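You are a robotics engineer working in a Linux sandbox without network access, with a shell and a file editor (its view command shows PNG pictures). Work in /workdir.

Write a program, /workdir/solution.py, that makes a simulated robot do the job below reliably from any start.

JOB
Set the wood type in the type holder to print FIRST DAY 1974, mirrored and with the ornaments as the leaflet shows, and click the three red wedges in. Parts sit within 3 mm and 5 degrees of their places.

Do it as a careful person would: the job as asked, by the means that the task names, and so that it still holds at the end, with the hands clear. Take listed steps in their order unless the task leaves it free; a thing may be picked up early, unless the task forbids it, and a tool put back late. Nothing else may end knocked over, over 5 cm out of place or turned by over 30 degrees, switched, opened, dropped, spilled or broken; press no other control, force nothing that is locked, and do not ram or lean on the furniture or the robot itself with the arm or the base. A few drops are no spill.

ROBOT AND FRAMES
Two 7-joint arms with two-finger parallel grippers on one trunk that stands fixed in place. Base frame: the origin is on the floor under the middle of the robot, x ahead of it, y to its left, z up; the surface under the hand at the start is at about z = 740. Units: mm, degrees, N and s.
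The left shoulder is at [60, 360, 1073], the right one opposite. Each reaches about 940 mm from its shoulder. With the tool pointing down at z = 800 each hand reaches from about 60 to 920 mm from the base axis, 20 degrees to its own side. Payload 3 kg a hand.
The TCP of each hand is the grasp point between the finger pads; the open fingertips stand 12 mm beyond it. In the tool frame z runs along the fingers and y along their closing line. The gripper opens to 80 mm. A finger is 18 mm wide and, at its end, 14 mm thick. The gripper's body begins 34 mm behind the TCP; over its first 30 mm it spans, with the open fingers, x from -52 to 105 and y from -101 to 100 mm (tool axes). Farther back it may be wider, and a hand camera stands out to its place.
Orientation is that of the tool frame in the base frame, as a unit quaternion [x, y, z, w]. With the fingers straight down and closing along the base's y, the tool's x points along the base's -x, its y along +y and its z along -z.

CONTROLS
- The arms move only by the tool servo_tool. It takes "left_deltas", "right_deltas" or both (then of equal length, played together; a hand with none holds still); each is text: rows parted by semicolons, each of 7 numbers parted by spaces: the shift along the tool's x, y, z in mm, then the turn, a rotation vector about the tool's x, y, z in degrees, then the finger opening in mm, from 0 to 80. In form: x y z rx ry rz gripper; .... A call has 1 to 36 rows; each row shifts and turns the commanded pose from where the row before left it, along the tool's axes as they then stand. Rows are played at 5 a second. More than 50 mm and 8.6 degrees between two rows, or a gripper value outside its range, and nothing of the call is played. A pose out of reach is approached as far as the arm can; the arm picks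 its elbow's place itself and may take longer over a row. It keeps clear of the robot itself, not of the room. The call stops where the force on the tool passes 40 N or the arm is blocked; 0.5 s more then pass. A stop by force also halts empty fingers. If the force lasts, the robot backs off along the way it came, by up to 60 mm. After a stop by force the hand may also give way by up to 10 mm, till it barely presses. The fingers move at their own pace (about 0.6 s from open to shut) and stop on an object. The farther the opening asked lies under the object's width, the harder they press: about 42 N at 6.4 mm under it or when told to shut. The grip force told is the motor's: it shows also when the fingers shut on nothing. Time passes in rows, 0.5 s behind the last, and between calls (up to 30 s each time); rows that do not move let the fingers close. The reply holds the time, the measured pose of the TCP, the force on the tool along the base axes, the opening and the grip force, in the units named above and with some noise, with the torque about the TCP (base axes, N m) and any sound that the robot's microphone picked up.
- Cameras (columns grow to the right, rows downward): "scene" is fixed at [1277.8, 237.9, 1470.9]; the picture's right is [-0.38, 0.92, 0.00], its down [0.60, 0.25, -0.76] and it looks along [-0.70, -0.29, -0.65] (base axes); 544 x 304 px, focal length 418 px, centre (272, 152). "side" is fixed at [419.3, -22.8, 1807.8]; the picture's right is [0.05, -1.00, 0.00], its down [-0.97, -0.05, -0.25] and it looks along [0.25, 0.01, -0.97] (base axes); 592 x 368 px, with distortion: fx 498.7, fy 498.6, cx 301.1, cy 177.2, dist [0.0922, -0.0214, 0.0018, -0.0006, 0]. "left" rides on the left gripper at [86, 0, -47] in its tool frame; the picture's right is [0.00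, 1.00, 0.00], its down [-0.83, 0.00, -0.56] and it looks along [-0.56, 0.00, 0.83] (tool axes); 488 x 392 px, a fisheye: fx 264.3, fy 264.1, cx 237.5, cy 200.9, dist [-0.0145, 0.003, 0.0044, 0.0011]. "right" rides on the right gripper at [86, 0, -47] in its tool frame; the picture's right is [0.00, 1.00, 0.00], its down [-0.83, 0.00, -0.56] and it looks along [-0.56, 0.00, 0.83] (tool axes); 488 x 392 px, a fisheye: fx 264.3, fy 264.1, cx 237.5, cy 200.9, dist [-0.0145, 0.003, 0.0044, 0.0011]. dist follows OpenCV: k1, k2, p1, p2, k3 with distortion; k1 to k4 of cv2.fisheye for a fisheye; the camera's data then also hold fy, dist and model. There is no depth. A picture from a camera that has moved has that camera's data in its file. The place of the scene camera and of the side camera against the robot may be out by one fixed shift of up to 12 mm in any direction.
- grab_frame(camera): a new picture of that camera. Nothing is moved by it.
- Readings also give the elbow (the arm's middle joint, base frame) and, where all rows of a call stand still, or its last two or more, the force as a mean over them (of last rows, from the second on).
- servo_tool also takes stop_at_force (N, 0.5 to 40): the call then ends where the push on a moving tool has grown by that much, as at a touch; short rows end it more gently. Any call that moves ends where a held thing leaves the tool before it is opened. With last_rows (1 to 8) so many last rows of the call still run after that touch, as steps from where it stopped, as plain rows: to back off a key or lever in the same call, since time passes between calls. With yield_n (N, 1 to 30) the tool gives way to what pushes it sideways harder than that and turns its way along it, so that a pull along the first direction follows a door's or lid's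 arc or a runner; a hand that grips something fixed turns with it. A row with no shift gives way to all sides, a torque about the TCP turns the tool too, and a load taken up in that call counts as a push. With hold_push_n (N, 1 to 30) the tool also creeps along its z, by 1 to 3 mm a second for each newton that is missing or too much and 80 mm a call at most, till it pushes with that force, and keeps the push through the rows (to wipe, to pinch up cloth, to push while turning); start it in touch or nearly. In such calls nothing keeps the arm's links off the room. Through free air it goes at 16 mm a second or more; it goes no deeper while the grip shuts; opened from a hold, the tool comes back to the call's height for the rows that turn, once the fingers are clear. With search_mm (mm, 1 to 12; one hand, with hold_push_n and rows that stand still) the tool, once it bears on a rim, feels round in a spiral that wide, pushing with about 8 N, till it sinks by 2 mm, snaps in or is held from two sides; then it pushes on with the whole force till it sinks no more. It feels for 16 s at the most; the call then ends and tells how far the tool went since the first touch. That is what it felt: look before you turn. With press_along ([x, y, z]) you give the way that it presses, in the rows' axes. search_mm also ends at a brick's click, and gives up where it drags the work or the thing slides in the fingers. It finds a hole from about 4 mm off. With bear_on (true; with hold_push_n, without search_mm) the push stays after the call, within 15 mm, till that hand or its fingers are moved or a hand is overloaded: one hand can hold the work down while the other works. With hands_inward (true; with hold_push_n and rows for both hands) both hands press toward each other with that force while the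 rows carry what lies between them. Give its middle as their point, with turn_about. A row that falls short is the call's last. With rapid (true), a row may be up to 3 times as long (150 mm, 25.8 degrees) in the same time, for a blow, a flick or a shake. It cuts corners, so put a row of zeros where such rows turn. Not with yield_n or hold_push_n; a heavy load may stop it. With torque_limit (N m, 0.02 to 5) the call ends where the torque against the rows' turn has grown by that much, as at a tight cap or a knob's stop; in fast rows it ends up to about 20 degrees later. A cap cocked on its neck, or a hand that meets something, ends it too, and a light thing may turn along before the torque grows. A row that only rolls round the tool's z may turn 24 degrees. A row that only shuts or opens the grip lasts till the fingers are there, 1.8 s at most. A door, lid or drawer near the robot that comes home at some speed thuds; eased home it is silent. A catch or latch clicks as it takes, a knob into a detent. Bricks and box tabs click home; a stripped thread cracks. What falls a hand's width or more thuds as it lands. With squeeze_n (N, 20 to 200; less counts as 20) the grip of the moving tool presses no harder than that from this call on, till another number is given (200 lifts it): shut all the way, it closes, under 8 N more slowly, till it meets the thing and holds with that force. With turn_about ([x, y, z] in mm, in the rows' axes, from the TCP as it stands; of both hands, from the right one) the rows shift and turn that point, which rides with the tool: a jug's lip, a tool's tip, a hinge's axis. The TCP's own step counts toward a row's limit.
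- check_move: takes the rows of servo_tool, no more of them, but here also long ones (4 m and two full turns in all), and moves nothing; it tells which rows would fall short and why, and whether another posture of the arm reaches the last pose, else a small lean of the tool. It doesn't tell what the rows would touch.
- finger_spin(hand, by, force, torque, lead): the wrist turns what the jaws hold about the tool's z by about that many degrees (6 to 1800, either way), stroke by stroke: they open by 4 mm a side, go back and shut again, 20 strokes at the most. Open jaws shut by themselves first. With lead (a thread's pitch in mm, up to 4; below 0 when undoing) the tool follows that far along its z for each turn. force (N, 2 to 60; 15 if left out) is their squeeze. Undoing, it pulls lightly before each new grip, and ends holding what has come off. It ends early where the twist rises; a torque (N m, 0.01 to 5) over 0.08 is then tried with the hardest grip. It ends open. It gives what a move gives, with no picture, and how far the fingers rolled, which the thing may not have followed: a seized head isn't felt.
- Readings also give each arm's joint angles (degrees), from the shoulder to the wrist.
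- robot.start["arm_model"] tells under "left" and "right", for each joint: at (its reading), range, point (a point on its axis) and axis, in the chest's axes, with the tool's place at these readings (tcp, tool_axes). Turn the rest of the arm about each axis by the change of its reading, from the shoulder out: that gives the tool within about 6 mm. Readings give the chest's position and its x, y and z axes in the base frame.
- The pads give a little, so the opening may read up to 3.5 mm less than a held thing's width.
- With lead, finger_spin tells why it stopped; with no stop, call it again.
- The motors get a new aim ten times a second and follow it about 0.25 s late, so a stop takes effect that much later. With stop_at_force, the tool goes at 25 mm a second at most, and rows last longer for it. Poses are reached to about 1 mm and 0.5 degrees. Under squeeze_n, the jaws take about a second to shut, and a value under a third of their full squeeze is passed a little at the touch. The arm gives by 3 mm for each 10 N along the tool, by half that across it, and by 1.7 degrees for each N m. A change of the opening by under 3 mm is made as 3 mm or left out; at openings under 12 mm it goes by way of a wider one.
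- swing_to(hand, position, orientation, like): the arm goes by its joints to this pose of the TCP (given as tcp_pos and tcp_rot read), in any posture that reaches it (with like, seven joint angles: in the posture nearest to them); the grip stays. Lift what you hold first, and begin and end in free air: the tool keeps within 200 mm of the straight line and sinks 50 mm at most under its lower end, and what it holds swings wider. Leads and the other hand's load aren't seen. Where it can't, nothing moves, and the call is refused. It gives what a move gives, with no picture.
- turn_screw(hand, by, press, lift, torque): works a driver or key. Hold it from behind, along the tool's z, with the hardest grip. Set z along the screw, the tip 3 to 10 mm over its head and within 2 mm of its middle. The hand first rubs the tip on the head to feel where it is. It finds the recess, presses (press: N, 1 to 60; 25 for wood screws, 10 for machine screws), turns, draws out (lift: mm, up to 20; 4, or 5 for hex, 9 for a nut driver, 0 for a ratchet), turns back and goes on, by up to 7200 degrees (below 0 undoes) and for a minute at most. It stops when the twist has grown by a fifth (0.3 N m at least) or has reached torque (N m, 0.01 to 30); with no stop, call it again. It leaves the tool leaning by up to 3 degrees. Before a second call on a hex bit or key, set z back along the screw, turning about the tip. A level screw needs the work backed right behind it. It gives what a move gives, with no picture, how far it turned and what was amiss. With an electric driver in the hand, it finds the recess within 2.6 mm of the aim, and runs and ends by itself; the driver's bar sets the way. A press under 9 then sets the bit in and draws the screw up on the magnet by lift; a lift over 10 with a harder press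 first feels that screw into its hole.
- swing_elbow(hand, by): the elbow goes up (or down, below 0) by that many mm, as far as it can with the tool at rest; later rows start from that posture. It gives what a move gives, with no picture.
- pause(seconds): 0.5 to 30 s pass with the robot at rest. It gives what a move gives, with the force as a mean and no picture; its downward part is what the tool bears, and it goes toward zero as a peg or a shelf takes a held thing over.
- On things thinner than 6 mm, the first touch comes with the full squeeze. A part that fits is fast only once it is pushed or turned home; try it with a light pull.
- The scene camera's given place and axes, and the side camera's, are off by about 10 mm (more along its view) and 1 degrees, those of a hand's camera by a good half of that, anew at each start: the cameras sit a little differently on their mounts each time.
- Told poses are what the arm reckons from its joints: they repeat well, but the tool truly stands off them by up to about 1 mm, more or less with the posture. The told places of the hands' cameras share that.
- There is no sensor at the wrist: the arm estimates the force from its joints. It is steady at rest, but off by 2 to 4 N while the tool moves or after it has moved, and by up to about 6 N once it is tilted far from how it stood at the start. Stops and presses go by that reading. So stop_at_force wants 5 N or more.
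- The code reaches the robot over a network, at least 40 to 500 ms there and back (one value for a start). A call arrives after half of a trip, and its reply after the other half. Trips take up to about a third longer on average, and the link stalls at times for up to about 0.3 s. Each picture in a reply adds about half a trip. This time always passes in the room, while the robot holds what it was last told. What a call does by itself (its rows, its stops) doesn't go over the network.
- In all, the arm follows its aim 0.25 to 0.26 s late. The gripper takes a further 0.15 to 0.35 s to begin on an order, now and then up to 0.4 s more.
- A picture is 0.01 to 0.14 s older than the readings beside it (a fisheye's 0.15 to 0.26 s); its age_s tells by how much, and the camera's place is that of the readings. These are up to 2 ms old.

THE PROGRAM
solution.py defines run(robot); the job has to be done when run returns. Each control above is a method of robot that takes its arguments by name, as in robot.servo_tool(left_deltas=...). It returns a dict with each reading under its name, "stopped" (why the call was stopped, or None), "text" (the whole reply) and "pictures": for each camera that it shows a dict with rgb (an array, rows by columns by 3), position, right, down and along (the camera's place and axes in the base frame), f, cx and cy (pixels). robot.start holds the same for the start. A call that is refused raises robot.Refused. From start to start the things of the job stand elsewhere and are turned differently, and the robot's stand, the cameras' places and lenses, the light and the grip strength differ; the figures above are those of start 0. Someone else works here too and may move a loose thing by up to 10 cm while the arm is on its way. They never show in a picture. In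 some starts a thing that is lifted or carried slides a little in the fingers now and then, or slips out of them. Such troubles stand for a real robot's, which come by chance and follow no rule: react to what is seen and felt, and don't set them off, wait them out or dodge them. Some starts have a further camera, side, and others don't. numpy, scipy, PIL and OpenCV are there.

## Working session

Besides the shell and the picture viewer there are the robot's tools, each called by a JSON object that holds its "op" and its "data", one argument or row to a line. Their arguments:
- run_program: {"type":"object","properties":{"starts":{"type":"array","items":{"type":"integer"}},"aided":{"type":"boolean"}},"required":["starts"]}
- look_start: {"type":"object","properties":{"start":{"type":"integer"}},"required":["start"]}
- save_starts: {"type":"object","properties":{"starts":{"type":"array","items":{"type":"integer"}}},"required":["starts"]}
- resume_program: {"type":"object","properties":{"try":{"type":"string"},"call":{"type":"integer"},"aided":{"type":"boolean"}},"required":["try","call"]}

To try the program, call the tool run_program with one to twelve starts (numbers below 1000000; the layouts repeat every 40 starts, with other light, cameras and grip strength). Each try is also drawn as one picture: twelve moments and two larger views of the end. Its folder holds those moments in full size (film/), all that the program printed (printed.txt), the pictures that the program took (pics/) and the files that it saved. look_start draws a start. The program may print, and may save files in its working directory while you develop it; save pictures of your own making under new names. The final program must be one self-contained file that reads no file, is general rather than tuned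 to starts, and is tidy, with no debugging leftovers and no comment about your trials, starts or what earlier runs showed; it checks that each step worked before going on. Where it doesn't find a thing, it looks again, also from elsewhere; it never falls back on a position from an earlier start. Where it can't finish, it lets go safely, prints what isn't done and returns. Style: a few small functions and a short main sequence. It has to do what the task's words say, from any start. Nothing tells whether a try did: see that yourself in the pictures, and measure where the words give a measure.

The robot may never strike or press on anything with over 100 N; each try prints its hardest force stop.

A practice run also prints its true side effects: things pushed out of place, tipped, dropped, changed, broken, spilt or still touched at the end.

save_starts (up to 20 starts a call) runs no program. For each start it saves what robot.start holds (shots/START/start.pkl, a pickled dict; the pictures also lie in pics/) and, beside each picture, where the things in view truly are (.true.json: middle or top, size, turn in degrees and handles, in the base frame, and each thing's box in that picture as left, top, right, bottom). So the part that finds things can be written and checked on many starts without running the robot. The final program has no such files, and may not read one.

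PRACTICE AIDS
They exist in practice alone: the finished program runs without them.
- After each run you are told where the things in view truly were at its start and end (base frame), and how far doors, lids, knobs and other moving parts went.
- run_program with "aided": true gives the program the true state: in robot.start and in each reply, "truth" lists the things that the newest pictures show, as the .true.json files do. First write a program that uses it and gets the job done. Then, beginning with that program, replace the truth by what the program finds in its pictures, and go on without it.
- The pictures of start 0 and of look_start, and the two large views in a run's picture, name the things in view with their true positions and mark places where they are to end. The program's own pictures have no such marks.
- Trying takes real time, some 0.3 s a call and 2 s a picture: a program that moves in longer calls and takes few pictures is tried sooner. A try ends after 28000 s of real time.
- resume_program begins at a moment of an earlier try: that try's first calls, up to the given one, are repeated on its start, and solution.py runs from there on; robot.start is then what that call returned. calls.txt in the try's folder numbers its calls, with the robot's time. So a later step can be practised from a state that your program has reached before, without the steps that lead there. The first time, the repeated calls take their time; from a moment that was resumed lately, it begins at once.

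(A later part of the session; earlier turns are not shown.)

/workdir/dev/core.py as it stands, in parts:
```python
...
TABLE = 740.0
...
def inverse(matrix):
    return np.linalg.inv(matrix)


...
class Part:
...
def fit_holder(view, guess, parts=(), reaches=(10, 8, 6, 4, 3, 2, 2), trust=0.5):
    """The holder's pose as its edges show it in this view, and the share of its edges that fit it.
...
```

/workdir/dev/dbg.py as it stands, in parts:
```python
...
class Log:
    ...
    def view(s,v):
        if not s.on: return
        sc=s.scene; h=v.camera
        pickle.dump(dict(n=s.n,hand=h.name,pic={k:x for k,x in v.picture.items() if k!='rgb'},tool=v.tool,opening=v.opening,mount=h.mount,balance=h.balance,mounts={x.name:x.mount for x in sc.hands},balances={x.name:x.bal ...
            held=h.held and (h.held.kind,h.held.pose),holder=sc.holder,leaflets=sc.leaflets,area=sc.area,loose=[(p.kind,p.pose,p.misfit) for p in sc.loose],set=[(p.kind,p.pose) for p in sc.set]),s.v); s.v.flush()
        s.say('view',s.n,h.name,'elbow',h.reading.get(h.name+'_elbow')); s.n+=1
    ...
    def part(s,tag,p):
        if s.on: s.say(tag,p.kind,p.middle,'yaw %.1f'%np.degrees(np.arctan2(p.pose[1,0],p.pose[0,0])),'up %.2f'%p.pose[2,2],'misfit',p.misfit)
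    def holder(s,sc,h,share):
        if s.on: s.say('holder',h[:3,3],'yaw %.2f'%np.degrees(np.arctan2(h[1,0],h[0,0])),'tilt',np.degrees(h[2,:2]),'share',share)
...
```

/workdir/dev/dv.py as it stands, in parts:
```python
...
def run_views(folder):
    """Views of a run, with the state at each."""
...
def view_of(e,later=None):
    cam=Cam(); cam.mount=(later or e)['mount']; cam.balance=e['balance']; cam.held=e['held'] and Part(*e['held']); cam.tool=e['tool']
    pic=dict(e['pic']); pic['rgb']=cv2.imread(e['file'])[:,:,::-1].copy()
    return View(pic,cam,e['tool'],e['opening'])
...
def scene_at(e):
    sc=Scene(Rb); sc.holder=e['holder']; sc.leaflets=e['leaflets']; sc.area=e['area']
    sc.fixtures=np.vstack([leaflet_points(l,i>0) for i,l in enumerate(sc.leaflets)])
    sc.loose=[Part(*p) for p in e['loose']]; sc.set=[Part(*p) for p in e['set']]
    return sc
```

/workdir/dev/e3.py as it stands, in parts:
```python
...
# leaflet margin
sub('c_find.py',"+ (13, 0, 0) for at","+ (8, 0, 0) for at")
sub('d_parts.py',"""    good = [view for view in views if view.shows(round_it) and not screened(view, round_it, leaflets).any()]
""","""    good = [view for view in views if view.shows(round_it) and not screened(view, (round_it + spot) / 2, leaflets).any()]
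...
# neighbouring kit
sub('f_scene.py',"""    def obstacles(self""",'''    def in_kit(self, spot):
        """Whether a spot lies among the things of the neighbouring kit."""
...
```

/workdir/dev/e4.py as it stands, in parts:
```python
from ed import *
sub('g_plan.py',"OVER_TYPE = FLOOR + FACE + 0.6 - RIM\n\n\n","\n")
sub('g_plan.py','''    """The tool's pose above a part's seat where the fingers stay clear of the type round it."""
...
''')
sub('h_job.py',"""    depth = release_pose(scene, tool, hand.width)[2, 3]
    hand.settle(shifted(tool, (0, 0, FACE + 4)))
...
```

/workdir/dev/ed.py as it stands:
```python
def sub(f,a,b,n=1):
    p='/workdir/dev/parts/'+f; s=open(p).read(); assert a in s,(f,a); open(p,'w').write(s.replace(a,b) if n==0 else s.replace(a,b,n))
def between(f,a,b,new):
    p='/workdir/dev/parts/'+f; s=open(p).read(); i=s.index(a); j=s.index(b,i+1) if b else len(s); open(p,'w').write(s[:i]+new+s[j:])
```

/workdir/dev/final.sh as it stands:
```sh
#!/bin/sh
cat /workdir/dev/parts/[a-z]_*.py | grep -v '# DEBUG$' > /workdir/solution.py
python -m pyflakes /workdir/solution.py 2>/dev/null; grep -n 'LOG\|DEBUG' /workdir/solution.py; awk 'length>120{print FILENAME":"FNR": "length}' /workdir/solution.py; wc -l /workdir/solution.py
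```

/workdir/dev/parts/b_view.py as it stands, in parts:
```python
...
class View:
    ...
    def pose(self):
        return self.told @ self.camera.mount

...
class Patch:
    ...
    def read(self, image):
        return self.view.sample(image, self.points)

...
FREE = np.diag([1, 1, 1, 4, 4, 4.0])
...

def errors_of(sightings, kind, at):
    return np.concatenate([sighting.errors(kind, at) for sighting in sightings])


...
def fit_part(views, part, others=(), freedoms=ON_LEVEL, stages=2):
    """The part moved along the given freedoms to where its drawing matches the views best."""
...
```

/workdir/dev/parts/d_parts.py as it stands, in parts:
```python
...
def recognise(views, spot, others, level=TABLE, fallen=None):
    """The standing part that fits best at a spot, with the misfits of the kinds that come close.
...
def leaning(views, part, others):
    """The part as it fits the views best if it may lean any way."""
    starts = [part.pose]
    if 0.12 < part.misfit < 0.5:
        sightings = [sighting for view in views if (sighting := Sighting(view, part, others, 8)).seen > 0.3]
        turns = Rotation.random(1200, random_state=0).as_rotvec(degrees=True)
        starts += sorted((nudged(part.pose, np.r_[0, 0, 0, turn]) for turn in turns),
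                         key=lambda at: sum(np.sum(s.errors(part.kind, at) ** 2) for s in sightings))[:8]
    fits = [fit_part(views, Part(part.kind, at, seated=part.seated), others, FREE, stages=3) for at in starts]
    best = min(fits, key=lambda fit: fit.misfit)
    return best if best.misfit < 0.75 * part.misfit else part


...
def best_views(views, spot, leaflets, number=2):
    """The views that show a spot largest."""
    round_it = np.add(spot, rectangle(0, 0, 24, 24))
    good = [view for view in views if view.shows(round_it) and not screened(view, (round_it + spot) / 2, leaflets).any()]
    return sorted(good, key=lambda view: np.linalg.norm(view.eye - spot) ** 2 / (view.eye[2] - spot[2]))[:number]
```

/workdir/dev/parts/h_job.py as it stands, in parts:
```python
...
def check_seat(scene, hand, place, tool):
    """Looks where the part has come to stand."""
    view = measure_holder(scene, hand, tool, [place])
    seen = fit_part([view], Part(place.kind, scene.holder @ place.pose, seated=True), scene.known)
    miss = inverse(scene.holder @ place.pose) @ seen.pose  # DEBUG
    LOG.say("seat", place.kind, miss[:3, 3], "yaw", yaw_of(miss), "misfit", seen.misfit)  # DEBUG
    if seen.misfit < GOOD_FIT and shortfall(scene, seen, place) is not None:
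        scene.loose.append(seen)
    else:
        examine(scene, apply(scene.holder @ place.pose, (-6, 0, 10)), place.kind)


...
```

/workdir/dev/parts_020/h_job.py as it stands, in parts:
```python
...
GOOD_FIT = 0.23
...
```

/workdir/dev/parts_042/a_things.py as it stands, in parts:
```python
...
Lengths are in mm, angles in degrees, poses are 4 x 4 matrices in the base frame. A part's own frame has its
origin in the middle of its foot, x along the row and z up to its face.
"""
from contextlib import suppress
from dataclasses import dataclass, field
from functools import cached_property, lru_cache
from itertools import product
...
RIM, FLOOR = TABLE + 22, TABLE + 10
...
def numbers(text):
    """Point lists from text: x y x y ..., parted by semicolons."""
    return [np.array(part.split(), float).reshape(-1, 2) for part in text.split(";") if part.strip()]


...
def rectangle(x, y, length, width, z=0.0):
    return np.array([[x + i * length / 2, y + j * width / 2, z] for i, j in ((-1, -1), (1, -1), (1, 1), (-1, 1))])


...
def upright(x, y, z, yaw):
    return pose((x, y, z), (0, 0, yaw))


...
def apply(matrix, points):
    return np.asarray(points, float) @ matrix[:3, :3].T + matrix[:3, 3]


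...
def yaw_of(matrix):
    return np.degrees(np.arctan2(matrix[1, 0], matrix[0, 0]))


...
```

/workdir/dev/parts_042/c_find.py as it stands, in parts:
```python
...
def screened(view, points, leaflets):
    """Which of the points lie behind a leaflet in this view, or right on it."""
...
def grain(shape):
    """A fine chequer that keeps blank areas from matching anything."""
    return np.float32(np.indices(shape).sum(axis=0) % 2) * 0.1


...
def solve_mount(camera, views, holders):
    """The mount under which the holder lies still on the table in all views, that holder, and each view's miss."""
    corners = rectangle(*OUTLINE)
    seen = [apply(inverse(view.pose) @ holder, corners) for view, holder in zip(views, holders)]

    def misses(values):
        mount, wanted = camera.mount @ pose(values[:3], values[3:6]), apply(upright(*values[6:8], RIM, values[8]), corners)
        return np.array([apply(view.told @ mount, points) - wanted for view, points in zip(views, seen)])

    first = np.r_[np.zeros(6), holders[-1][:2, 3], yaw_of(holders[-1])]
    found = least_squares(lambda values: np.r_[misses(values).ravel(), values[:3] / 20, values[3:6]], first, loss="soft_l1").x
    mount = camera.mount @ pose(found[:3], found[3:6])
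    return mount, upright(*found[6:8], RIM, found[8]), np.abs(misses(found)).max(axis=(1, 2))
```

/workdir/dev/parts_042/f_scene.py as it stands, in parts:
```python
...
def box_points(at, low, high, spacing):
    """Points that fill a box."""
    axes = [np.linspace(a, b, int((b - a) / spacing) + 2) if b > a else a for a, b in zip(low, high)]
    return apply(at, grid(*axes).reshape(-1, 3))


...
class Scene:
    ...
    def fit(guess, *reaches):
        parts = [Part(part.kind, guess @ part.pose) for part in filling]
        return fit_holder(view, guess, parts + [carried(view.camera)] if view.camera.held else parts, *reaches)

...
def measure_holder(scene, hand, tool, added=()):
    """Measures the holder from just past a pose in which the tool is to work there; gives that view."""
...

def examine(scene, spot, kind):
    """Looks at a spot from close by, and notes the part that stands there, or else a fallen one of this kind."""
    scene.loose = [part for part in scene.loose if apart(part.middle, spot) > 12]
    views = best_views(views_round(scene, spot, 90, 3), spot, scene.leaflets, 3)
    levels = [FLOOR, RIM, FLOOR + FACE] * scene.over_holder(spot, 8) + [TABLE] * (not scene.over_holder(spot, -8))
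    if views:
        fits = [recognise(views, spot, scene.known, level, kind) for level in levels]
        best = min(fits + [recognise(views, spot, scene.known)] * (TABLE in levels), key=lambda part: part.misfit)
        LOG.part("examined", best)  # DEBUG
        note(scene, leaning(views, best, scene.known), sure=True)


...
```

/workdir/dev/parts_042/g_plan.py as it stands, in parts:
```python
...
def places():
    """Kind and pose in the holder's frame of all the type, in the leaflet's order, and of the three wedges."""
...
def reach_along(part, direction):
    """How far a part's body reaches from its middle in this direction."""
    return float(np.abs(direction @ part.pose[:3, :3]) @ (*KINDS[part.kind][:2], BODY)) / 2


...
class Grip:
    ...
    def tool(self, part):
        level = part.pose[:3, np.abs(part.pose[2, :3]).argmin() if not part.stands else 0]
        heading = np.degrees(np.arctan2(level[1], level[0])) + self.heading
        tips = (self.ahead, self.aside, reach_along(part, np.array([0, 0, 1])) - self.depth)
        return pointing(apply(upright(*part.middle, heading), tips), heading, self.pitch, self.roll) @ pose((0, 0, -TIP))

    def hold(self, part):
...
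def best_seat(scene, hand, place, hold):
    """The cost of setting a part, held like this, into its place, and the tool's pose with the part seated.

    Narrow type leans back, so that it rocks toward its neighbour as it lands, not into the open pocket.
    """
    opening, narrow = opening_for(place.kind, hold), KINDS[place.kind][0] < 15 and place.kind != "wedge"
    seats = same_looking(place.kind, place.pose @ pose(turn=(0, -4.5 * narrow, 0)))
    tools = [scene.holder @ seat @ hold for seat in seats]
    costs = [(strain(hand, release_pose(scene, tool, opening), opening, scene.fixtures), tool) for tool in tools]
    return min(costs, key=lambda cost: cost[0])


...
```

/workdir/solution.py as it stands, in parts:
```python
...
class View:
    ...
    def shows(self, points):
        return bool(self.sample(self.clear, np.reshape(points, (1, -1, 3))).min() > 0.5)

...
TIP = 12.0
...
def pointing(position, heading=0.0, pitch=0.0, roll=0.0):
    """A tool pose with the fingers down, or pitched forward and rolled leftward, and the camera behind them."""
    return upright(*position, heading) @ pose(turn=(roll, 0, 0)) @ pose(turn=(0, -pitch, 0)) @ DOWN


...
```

View /workdir/view/b.png

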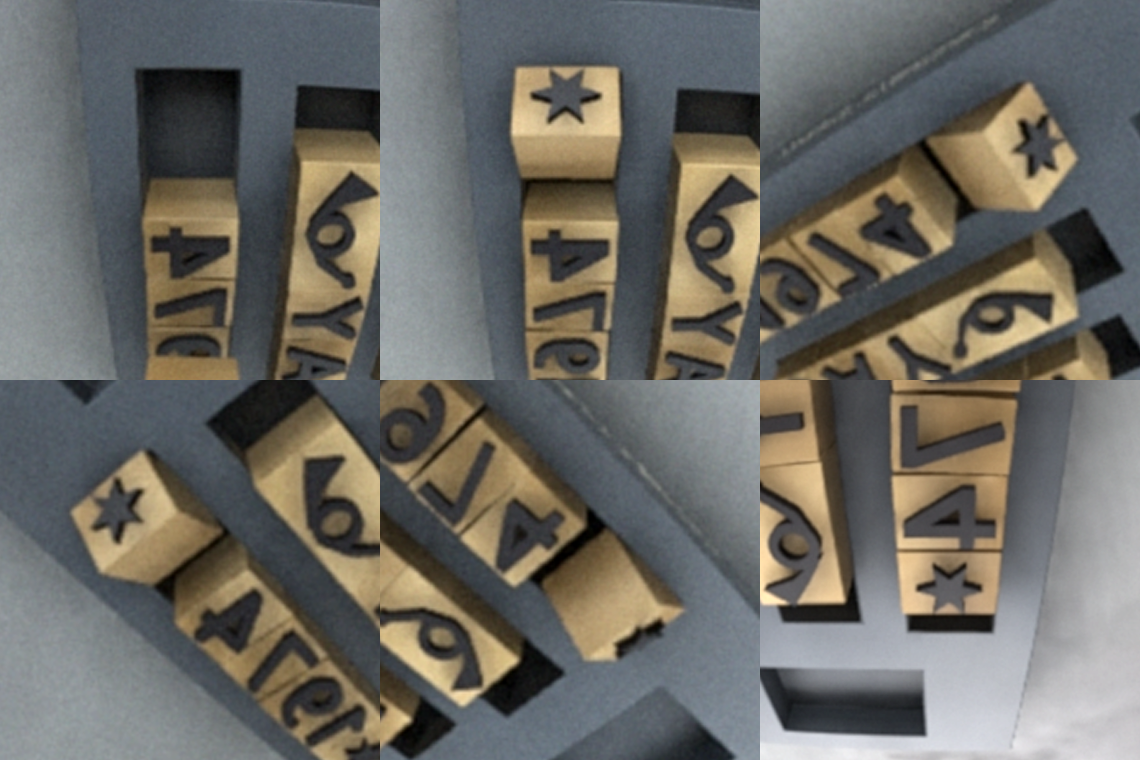

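```bash
cd /workdir/dev; python - <<'EOF'
from ed import *
sub('f_scene.py','''def examine(scene, spot, kind):''','''def next_in_row(scene, views):
    """The part that is to be set next, as it fits these views best if it stands in its place or just short of it."""
    place = places()[len(scene.set)]
    starts = [scene.holder @ place.pose @ pose((-short, 0, 0)) for short in (0, 2.5, 5, 7.5)]
    return best_part(fit_part(views, Part(place.kind, at, seated=True), scene.known) for at in starts)


def examine(scene, spot, kind):''')
sub('f_scene.py','''        best = min(fits + [recognise(views, spot, scene.known)] * (TABLE in levels), key=lambda part: part.misfit)
''','''        fits.append(recognise(views, spot, scene.known) if TABLE in levels else next_in_row(scene, views))
        best = best_part(fits)
''')
sub('b_view.py','''def errors_of(''','''def best_part(fits):
    return min(fits, key=lambda part: part.misfit)


def errors_of(''')
sub('d_parts.py','''    fits = [fit_part(views, Part(part.kind, at, seated=part.seated), others, FREE, stages=3) for at in starts]
    best = min(fits, key=lambda fit: fit.misfit)
''','''    best = best_part(fit_part(views, Part(part.kind, at, seated=part.seated), others, FREE, 3) for at in starts)
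''')
sub('h_job.py','''    view = measure_holder(scene, hand, tool, [place])
    seen = fit_part([view], Part(place.kind, scene.holder @ place.pose, seated=True), scene.known)
''','''    seen = next_in_row(scene, [measure_holder(scene, hand, tool, [place])])
''')
sub('g_plan.py','''KINDS[place.kind][0] < 15 and place.kind != "wedge"''','''KINDS[place.kind][0] < 20 and place.kind != "wedge"''')
EOF
sh build.sh; cat > t92.py <<'EOF'
from dv import *
import re
from multiprocessing import Pool
def job(folder):
    try: L=run_views(folder)
    except Exception: return []
    txt=open(folder+'/debug.txt').read().split('\n'); out=[]; n=None
    for line in txt:
        m=re.search(r' view (\d+) ',line)
        if m: n=int(m.group(1))
        if ' seat ' in line:
            old=float(line.split()[-1]); x=float(re.search(r'\[ *(\S+)',line).group(1))
            if old<0.2 and not folder.split('/')[-1].startswith('042'): continue
            try:
                e=next(e for e in L if e['n']==n); v=view_of(e); sc=scene_at(e); pl=places()[len(sc.set)]
            except Exception: continue
            sc.holder=fit_holder(v,sc.holder,sc.seated+[Part(pl.kind,sc.holder@pl.pose)],(5,4,3,2,2))[0]
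            p=next_in_row(sc,[v]); out.append((folder[-12:],n,pl.kind,old,x,round(p.misfit,2),(inverse(sc.holder@pl.pose)@p.pose)[:2,3]))
    return out
if __name__=='__main__':
    cv2.setNumThreads(1)
    res=Pool(2).map(job,[f for f in sorted(glob.glob('/workdir/runs/0[234]*_*')) if os.path.exists(f+'/views.pkl')],1)
    rows=[r for o in res for r in o]; print(len(rows))
    R=[r for r in rows if r[3]<0.2]; print(np.percentile([r[3] for r in R],[50,90,99]),np.percentile([r[5] for r in R],[50,90,99]))
    for r in rows:
        if r[3]>=0.2 or abs(r[4]-r[6][0])>0.6: print(r)
EOF
OMP_NUM_THREADS=1 OPENBLAS_NUM_THREADS=1 timeout 550 python t92.py
```

```text
172
[0.11 0.16 0.18] [0.09 0.12 0.15]
('/020_start33', 38, 'S', 0.2, -1.71, 0.29, array([0.84, 0.1 ]))
('/020_start33', 41, 'T', 0.34, -2.71, 0.31, array([-5.77,  1.15]))
('/021_start33', 47, 'T', 0.22, 0.2, 0.23, array([2.1, 0.8]))
('/028_start16', 42, 'I', 0.31, -0.32, 0.08, array([-3.17, -0.12]))
('/028_start36', 35, 'I', 0.29, -0.11, 0.06, array([-2.34,  0.48]))
('/028_start36', 78, '9', 0.2, -3.97, 0.11, array([-4.06, -0.32]))
('/030_start25', 47, 'I', 0.32, 2.73, 0.08, array([-4.33, -0.13]))
('/030_start29', 41, 'S', 0.2, -0.3, 0.17, array([-0.47, -0.05]))
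('033_start124', 32, 'F', 0.33, -0.22, 0.09, array([-11.66,  -0.04]))
('033_start124', 49, 'R', 0.38, 0.27, 0.38, array([0.27, 0.32]))
('033_start124', 60, 'T', 0.44, -1.06, 0.08, array([-5.53, -0.3 ]))
('033_start124', 96, '4', 0.64, 0.0, 0.36, array([-10.86,  -0.27]))
('033_start137', 46, 'S', 0.36, 0.67, 0.25, array([-12.61,   0.02]))
('033_start137', 54, 'T', 0.39, 1.03, 0.07, array([-5.47,  0.13]))
('033_start137', 68, 'D', 0.39, 2.03, 0.09, array([-5.31, -0.14]))
('033_start137', 80, 'horn', 0.27, -5.2, 0.1, array([-6.49,  0.39]))
('033_start137', 105, 'star', 0.35, -0.58, 0.08, array([-5.14, -0.27]))
('034_start143', 41, 'I', 0.33, -0.94, 0.08, array([-4.45, -0.15]))
('034_start144', 37, 'I', 0.33, 0.49, 0.27, array([-4.98,  0.05]))
('042_start154', 96, 'star', 0.17, -1.17, 0.09, array([-1.8 , -0.44]))
('042_start155', 84, 'star', 0.32, 2.07, 0.29, array([-0.84, -0.07]))
('042_start157', 66, '1', 0.29, -0.33, 0.11, array([-1.88,  0.29]))
('042_start161', 68, '1', 0.2, 0.39, 0.11, array([0.03, 0.11]))
('042_start162', 77, '1', 0.2, 0.44, 0.17, array([ 0.42, -0.31]))
```

```bash
cd /workdir/dev; python - <<'EOF'
from ed import *
sub('h_job.py','if seen.misfit < GOOD_FIT and shortfall','if seen.misfit < 0.8 * GOOD_FIT and shortfall')
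EOF
sh final.sh; awk 'length>120{print FNR": "$0}' ../solution.py; cat > unused.py <<'EOF'
import ast,collections
src=open('/workdir/solution.py').read(); t=ast.parse(src)
loads=collections.Counter(n.id for n in ast.walk(t) if isinstance(n,ast.Name) and isinstance(n.ctx,ast.Load))
attrs=collections.Counter(n.attr for n in ast.walk(t) if isinstance(n,ast.Attribute) and isinstance(n.ctx,ast.Load))
for n in t.body:
    if isinstance(n,(ast.Import,ast.ImportFrom)):
        for a in n.names:
            if not loads[(a.asname or a.name).split('.')[0]]: print('import',a.name)
    if isinstance(n,(ast.FunctionDef,ast.ClassDef)) and not loads[n.name]: print('def',n.name)
    if isinstance(n,ast.ClassDef):
        for m in n.body:
            if isinstance(m,ast.FunctionDef) and not attrs[m.name] and not m.name.startswith('__'): print('method',n.name,m.name)
    if isinstance(n,ast.Assign):
        for x in ast.walk(n):
            if isinstance(x,ast.Name) and isinstance(x.ctx,ast.Store) and not loads[x.id]: print('const',x.id)
for f in ast.walk(t):
    if isinstance(f,ast.FunctionDef):
        L={n.id for n in ast.walk(f) if isinstance(n,ast.Name) and isinstance(n.ctx,ast.Load)}
        S={n.id for n in ast.walk(f) if isinstance(n,ast.Name) and isinstance(n.ctx,ast.Store)}|{a.arg for a in f.args.args}
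        if S-L-{'_','self'}: print(f.name,S-L-{'_','self'})
for a in {n.attr for n in ast.walk(t) if isinstance(n,ast.Attribute) and isinstance(n.ctx,ast.Store)}:
    if not attrs[a]: print('attr',a)
import builtins
defined={n.id for n in ast.walk(t) if isinstance(n,ast.Name) and isinstance(n.ctx,ast.Store)}|{n.name for n in ast.walk(t) if isinstance(n,(ast.FunctionDef,ast.ClassDef,ast.ExceptHandler))}|{n.arg for n in ast.walk(t) if isinstance(n,ast.arg)}|{(n.asname or n.name) for n in ast.walk(t) if isinstance(n,ast.alias)}|set(dir(builtins))
print('undefined',set(loads)-defined)
print('longest',sorted(((f.end_lineno-f.lineno+1,f.name) for f in ast.walk(t) if isinstance(f,ast.FunctionDef)),reverse=True)[:6])
EOF
python unused.py
```

```text
/workdir/solution.py:39: 122
/workdir/solution.py:457: 125
/workdir/solution.py:471: 123
/workdir/solution.py:583: 123
/workdir/solution.py:587: 126
/workdir/solution.py:679: 121
/workdir/solution.py:897: 125
/workdir/solution.py:1110: 123
/workdir/solution.py:1248: 121
1776 /workdir/solution.py
39:     "star": (16.2, 20.6, "0 6.7 1.5 2.6 5.9 3.4 3 0 5.9 -3.4 1.5 -2.6 0 -6.7 -1.5 -2.6 -5.9 -3.4 -3 0 -5.9 3.4 -1.5 2.6"),
457:     _, score, _, (column, row) = cv2.minMaxLoc(cv2.matchTemplate(image + grain(image.shape), template, cv2.TM_CCOEFF_NORMED))
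471:         cv2.fillPoly(drawn, [np.int32((quad - (across[0], 0))[:, ::-1] * 16 / 5) for quad in numbers(text)], grey, shift=4)
583:         mount, wanted = camera.mount @ pose(values[:3], values[3:6]), apply(upright(*values[6:8], RIM, values[8]), corners)
587:     found = least_squares(lambda values: np.r_[misses(values).ravel(), values[:3] / 20, values[3:6]], first, loss="soft_l1").x
679:     good = [view for view in views if view.shows(round_it) and not screened(view, (round_it + spot) / 2, leaflets).any()]
897:         points += [box_points(foot, (-238, -220, 50), (0, 0, 50), 12), box_points(foot, (-150, -196, 78), (-120, 0, 78), 12)]
1110:         target = pointing(apply(upright(*spot[:2], TABLE, bearing + turn), (86 - height / 1.6, 0, height)), bearing + turn)
1248:         return pointing(apply(upright(*part.middle, heading), tips), heading, self.pitch, self.roll) @ pose((0, 0, -TIP))
def run
undefined set()
longest [(27, 'fit_holder'), (21, 'rim_in_view'), (19, 'suspects'), (19, 'look_round'), (19, 'find_leaflet'), (18, 'set_part')]
```

```bash
cd /workdir/dev; python - <<'EOF'
from ed import *
sub('a_things.py','''"0 6.7 1.5 2.6 5.9 3.4 3 0 5.9 -3.4 1.5 -2.6 0 -6.7 -1.5 -2.6 -5.9 -3.4 -3 0 -5.9 3.4 -1.5 2.6"),''','''"0 6.7 1.5 2.6 5.9 3.4 3 0 5.9 -3.4 1.5 -2.6 "
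                         "0 -6.7 -1.5 -2.6 -5.9 -3.4 -3 0 -5.9 3.4 -1.5 2.6"),''')
sub('c_find.py','''    _, score, _, (column, row) = cv2.minMaxLoc(cv2.matchTemplate(image + grain(image.shape), template, cv2.TM_CCOEFF_NORMED))
''','''    scores = cv2.matchTemplate(image + grain(image.shape), template, cv2.TM_CCOEFF_NORMED)
    _, score, _, (column, row) = cv2.minMaxLoc(scores)
''')
sub('c_find.py','''        cv2.fillPoly(drawn, [np.int32((quad - (across[0], 0))[:, ::-1] * 16 / 5) for quad in numbers(text)], grey, shift=4)
''','''        quads = [np.int32((quad - (across[0], 0))[:, ::-1] * 16 / 5) for quad in numbers(text)]
        cv2.fillPoly(drawn, quads, grey, shift=4)
''')
between('c_find.py','''    def misses(values):''','''    return mount, upright(*found''','''    def misses(values):
        mount = camera.mount @ pose(values[:3], values[3:6])
        wanted = apply(upright(*values[6:8], RIM, values[8]), corners)
        return np.array([apply(view.told @ mount, points) - wanted for view, points in zip(views, seen)])

    def errors(values):
        return np.r_[misses(values).ravel(), values[:3] / 20, values[3:6]]

    found = least_squares(errors, np.r_[np.zeros(6), holders[-1][:2, 3], yaw_of(holders[-1])], loss="soft_l1").x
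    mount = camera.mount @ pose(found[:3], found[3:6])
''')
sub('d_parts.py','''    round_it = np.add(spot, rectangle(0, 0, 24, 24))
    good = [view for view in views if view.shows(round_it) and not screened(view, (round_it + spot) / 2, leaflets).any()]
''','''    square = np.add(spot, rectangle(0, 0, 24, 24))
    good = [view for view in views if view.shows(square) and not screened(view, (square + spot) / 2, leaflets).any()]
''')
sub('f_scene.py','''        points += [box_points(foot, (-238, -220, 50), (0, 0, 50), 12), box_points(foot, (-150, -196, 78), (-120, 0, 78), 12)]
''','''        points.append(box_points(foot, (-238, -220, 50), (0, 0, 50), 12))
        points.append(box_points(foot, (-150, -196, 78), (-120, 0, 78), 12))
''')
sub('f_scene.py','''        target = pointing(apply(upright(*spot[:2], TABLE, bearing + turn), (86 - height / 1.6, 0, height)), bearing + turn)
''','''        heading = bearing + turn
        target = pointing(apply(upright(*spot[:2], TABLE, heading), (86 - height / 1.6, 0, height)), heading)
''')
sub('g_plan.py','''        tips = (self.ahead, self.aside, reach_along(part, np.array([0, 0, 1])) - self.depth)
        return pointing(apply(upright(*part.middle, heading), tips), heading, self.pitch, self.roll) @ pose((0, 0, -TIP))
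''','''        top = reach_along(part, np.array([0, 0, 1]))
        tips = apply(upright(*part.middle, heading), (self.ahead, self.aside, top - self.depth))
        return pointing(tips, heading, self.pitch, self.roll) @ pose((0, 0, -TIP))
''')
sub('g_plan.py','''    Narrow type leans back, so that it rocks toward its neighbour as it lands, not into the open pocket.''','''    Letters and stars lean back, so that they rock toward their neighbour as they land, not into the open pocket.''')
sub('a_things.py','''origin in the middle of its foot, x along the row and z up to its face.
''','''origin in the middle of its foot, x along the row and z up to its face.

The hand cameras survey the table and calibrate themselves on the holder; each part is recognised by drawing it
into the pictures. Every part is looked at before it is gripped, in the fingers, and again once it is set.
''')
EOF
sh final.sh; python unused.py; grep -n '#' ../solution.py; cp -r parts parts_043; cp ../solution.py final_043.py
```

```text
1788 /workdir/solution.py
def run
undefined set()
longest [(27, 'fit_holder'), (21, 'rim_in_view'), (20, 'find_leaflet'), (19, 'suspects'), (19, 'look_round'), (18, 'set_part')]
21:# ---------------------------------------------------------------- what the things look like
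28:# Width along the row, depth across it and the strokes of the face, mirrored as they are cut.
55:# The holder seen from above: its outline and its pockets as middle x, middle y, length, width.
58:EDGE = -1.1  # where its edges show, against its top
59:# What the leaflet puts into each pocket, from its right end on; a wedge closes each of the three rows.
62:# Leaflets are A3 sheets that lean back. Their dark and their grey pictures, as corners leftward and upward of the
63:# middle of the foot: first the job's leaflet, then that of the neighbouring kit.
124:# ---------------------------------------------------------------- poses
219:# ---------------------------------------------------------------- pictures
424:# ---------------------------------------------------------------- finding the leaflets and the holder
601:# ---------------------------------------------------------------- finding the parts
692:# ---------------------------------------------------------------- the hands
880:# ---------------------------------------------------------------- what is where
1218:# ---------------------------------------------------------------- planning
1416:# ---------------------------------------------------------------- taking a part up and putting it down
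1534:# ---------------------------------------------------------------- setting a part into the holder
1738:# ---------------------------------------------------------------- the job
```

```bash
cd /workdir/dev; cat ends.py; ls ../runs/042_start162 ../runs/042_start162/film; ls ../runs/042_start162/pics | tail -4; cat ../runs/042_start162/printed.txt | tail; tail -3 ../runs/042_start162/calls.txt | cut -c1-200; df -h /workdir | tail -1
```

```text
import sys,glob,os,cv2,numpy as np,json
ims=[]
for d in sorted(sum([glob.glob('/workdir/runs/%s_*'%a) for a in sys.argv[1:]],[])):
    pics=sorted(glob.glob(d+'/pics/*.png'),key=lambda p:int(os.path.basename(p).split('_')[0]))
    pics=[p for p in pics if p.endswith(('left.png','right.png'))]
    im=cv2.imread(pics[-2]); 
    im=cv2.resize(im[40:300,100:390],None,fx=1.45,fy=1.45,interpolation=cv2.INTER_CUBIC)
    cv2.putText(im,os.path.basename(d),(4,14),0,.5,(0,255,255),1); ims.append(im)
n=3 if len(ims)>4 else 2
while len(ims)%n: ims.append(ims[0]*0)
cv2.imwrite('/workdir/view/ends.png',np.vstack([np.hstack(ims[i:i+n]) for i in range(0,len(ims),n)]))
../runs/042_start162:
calls.txt
debug.txt
film
film.png
pics
printed.txt
solution.py
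views.pkl

../runs/042_start162/film:
00_0s.png
01_32s.png
02_67s.png
03_94s.png
04_163s.png
05_248s.png
06_349s.png
07_489s.png
08_675s.png
09_794s.png
10_931s.png
11_1034s.png
551_left.json
551_left.png
553_left.json
553_left.png
While setting the T: the T isn't as it was seen before.
While setting the Y: the part's face can't be read from there.
The type is set and the three wedges have clicked in.
499 1029.2 s servo_tool
500 1029.5 s grab_frame
501 1034.1 s servo_tool
/dev/vda        252G  4.0G   78G   5% /
```

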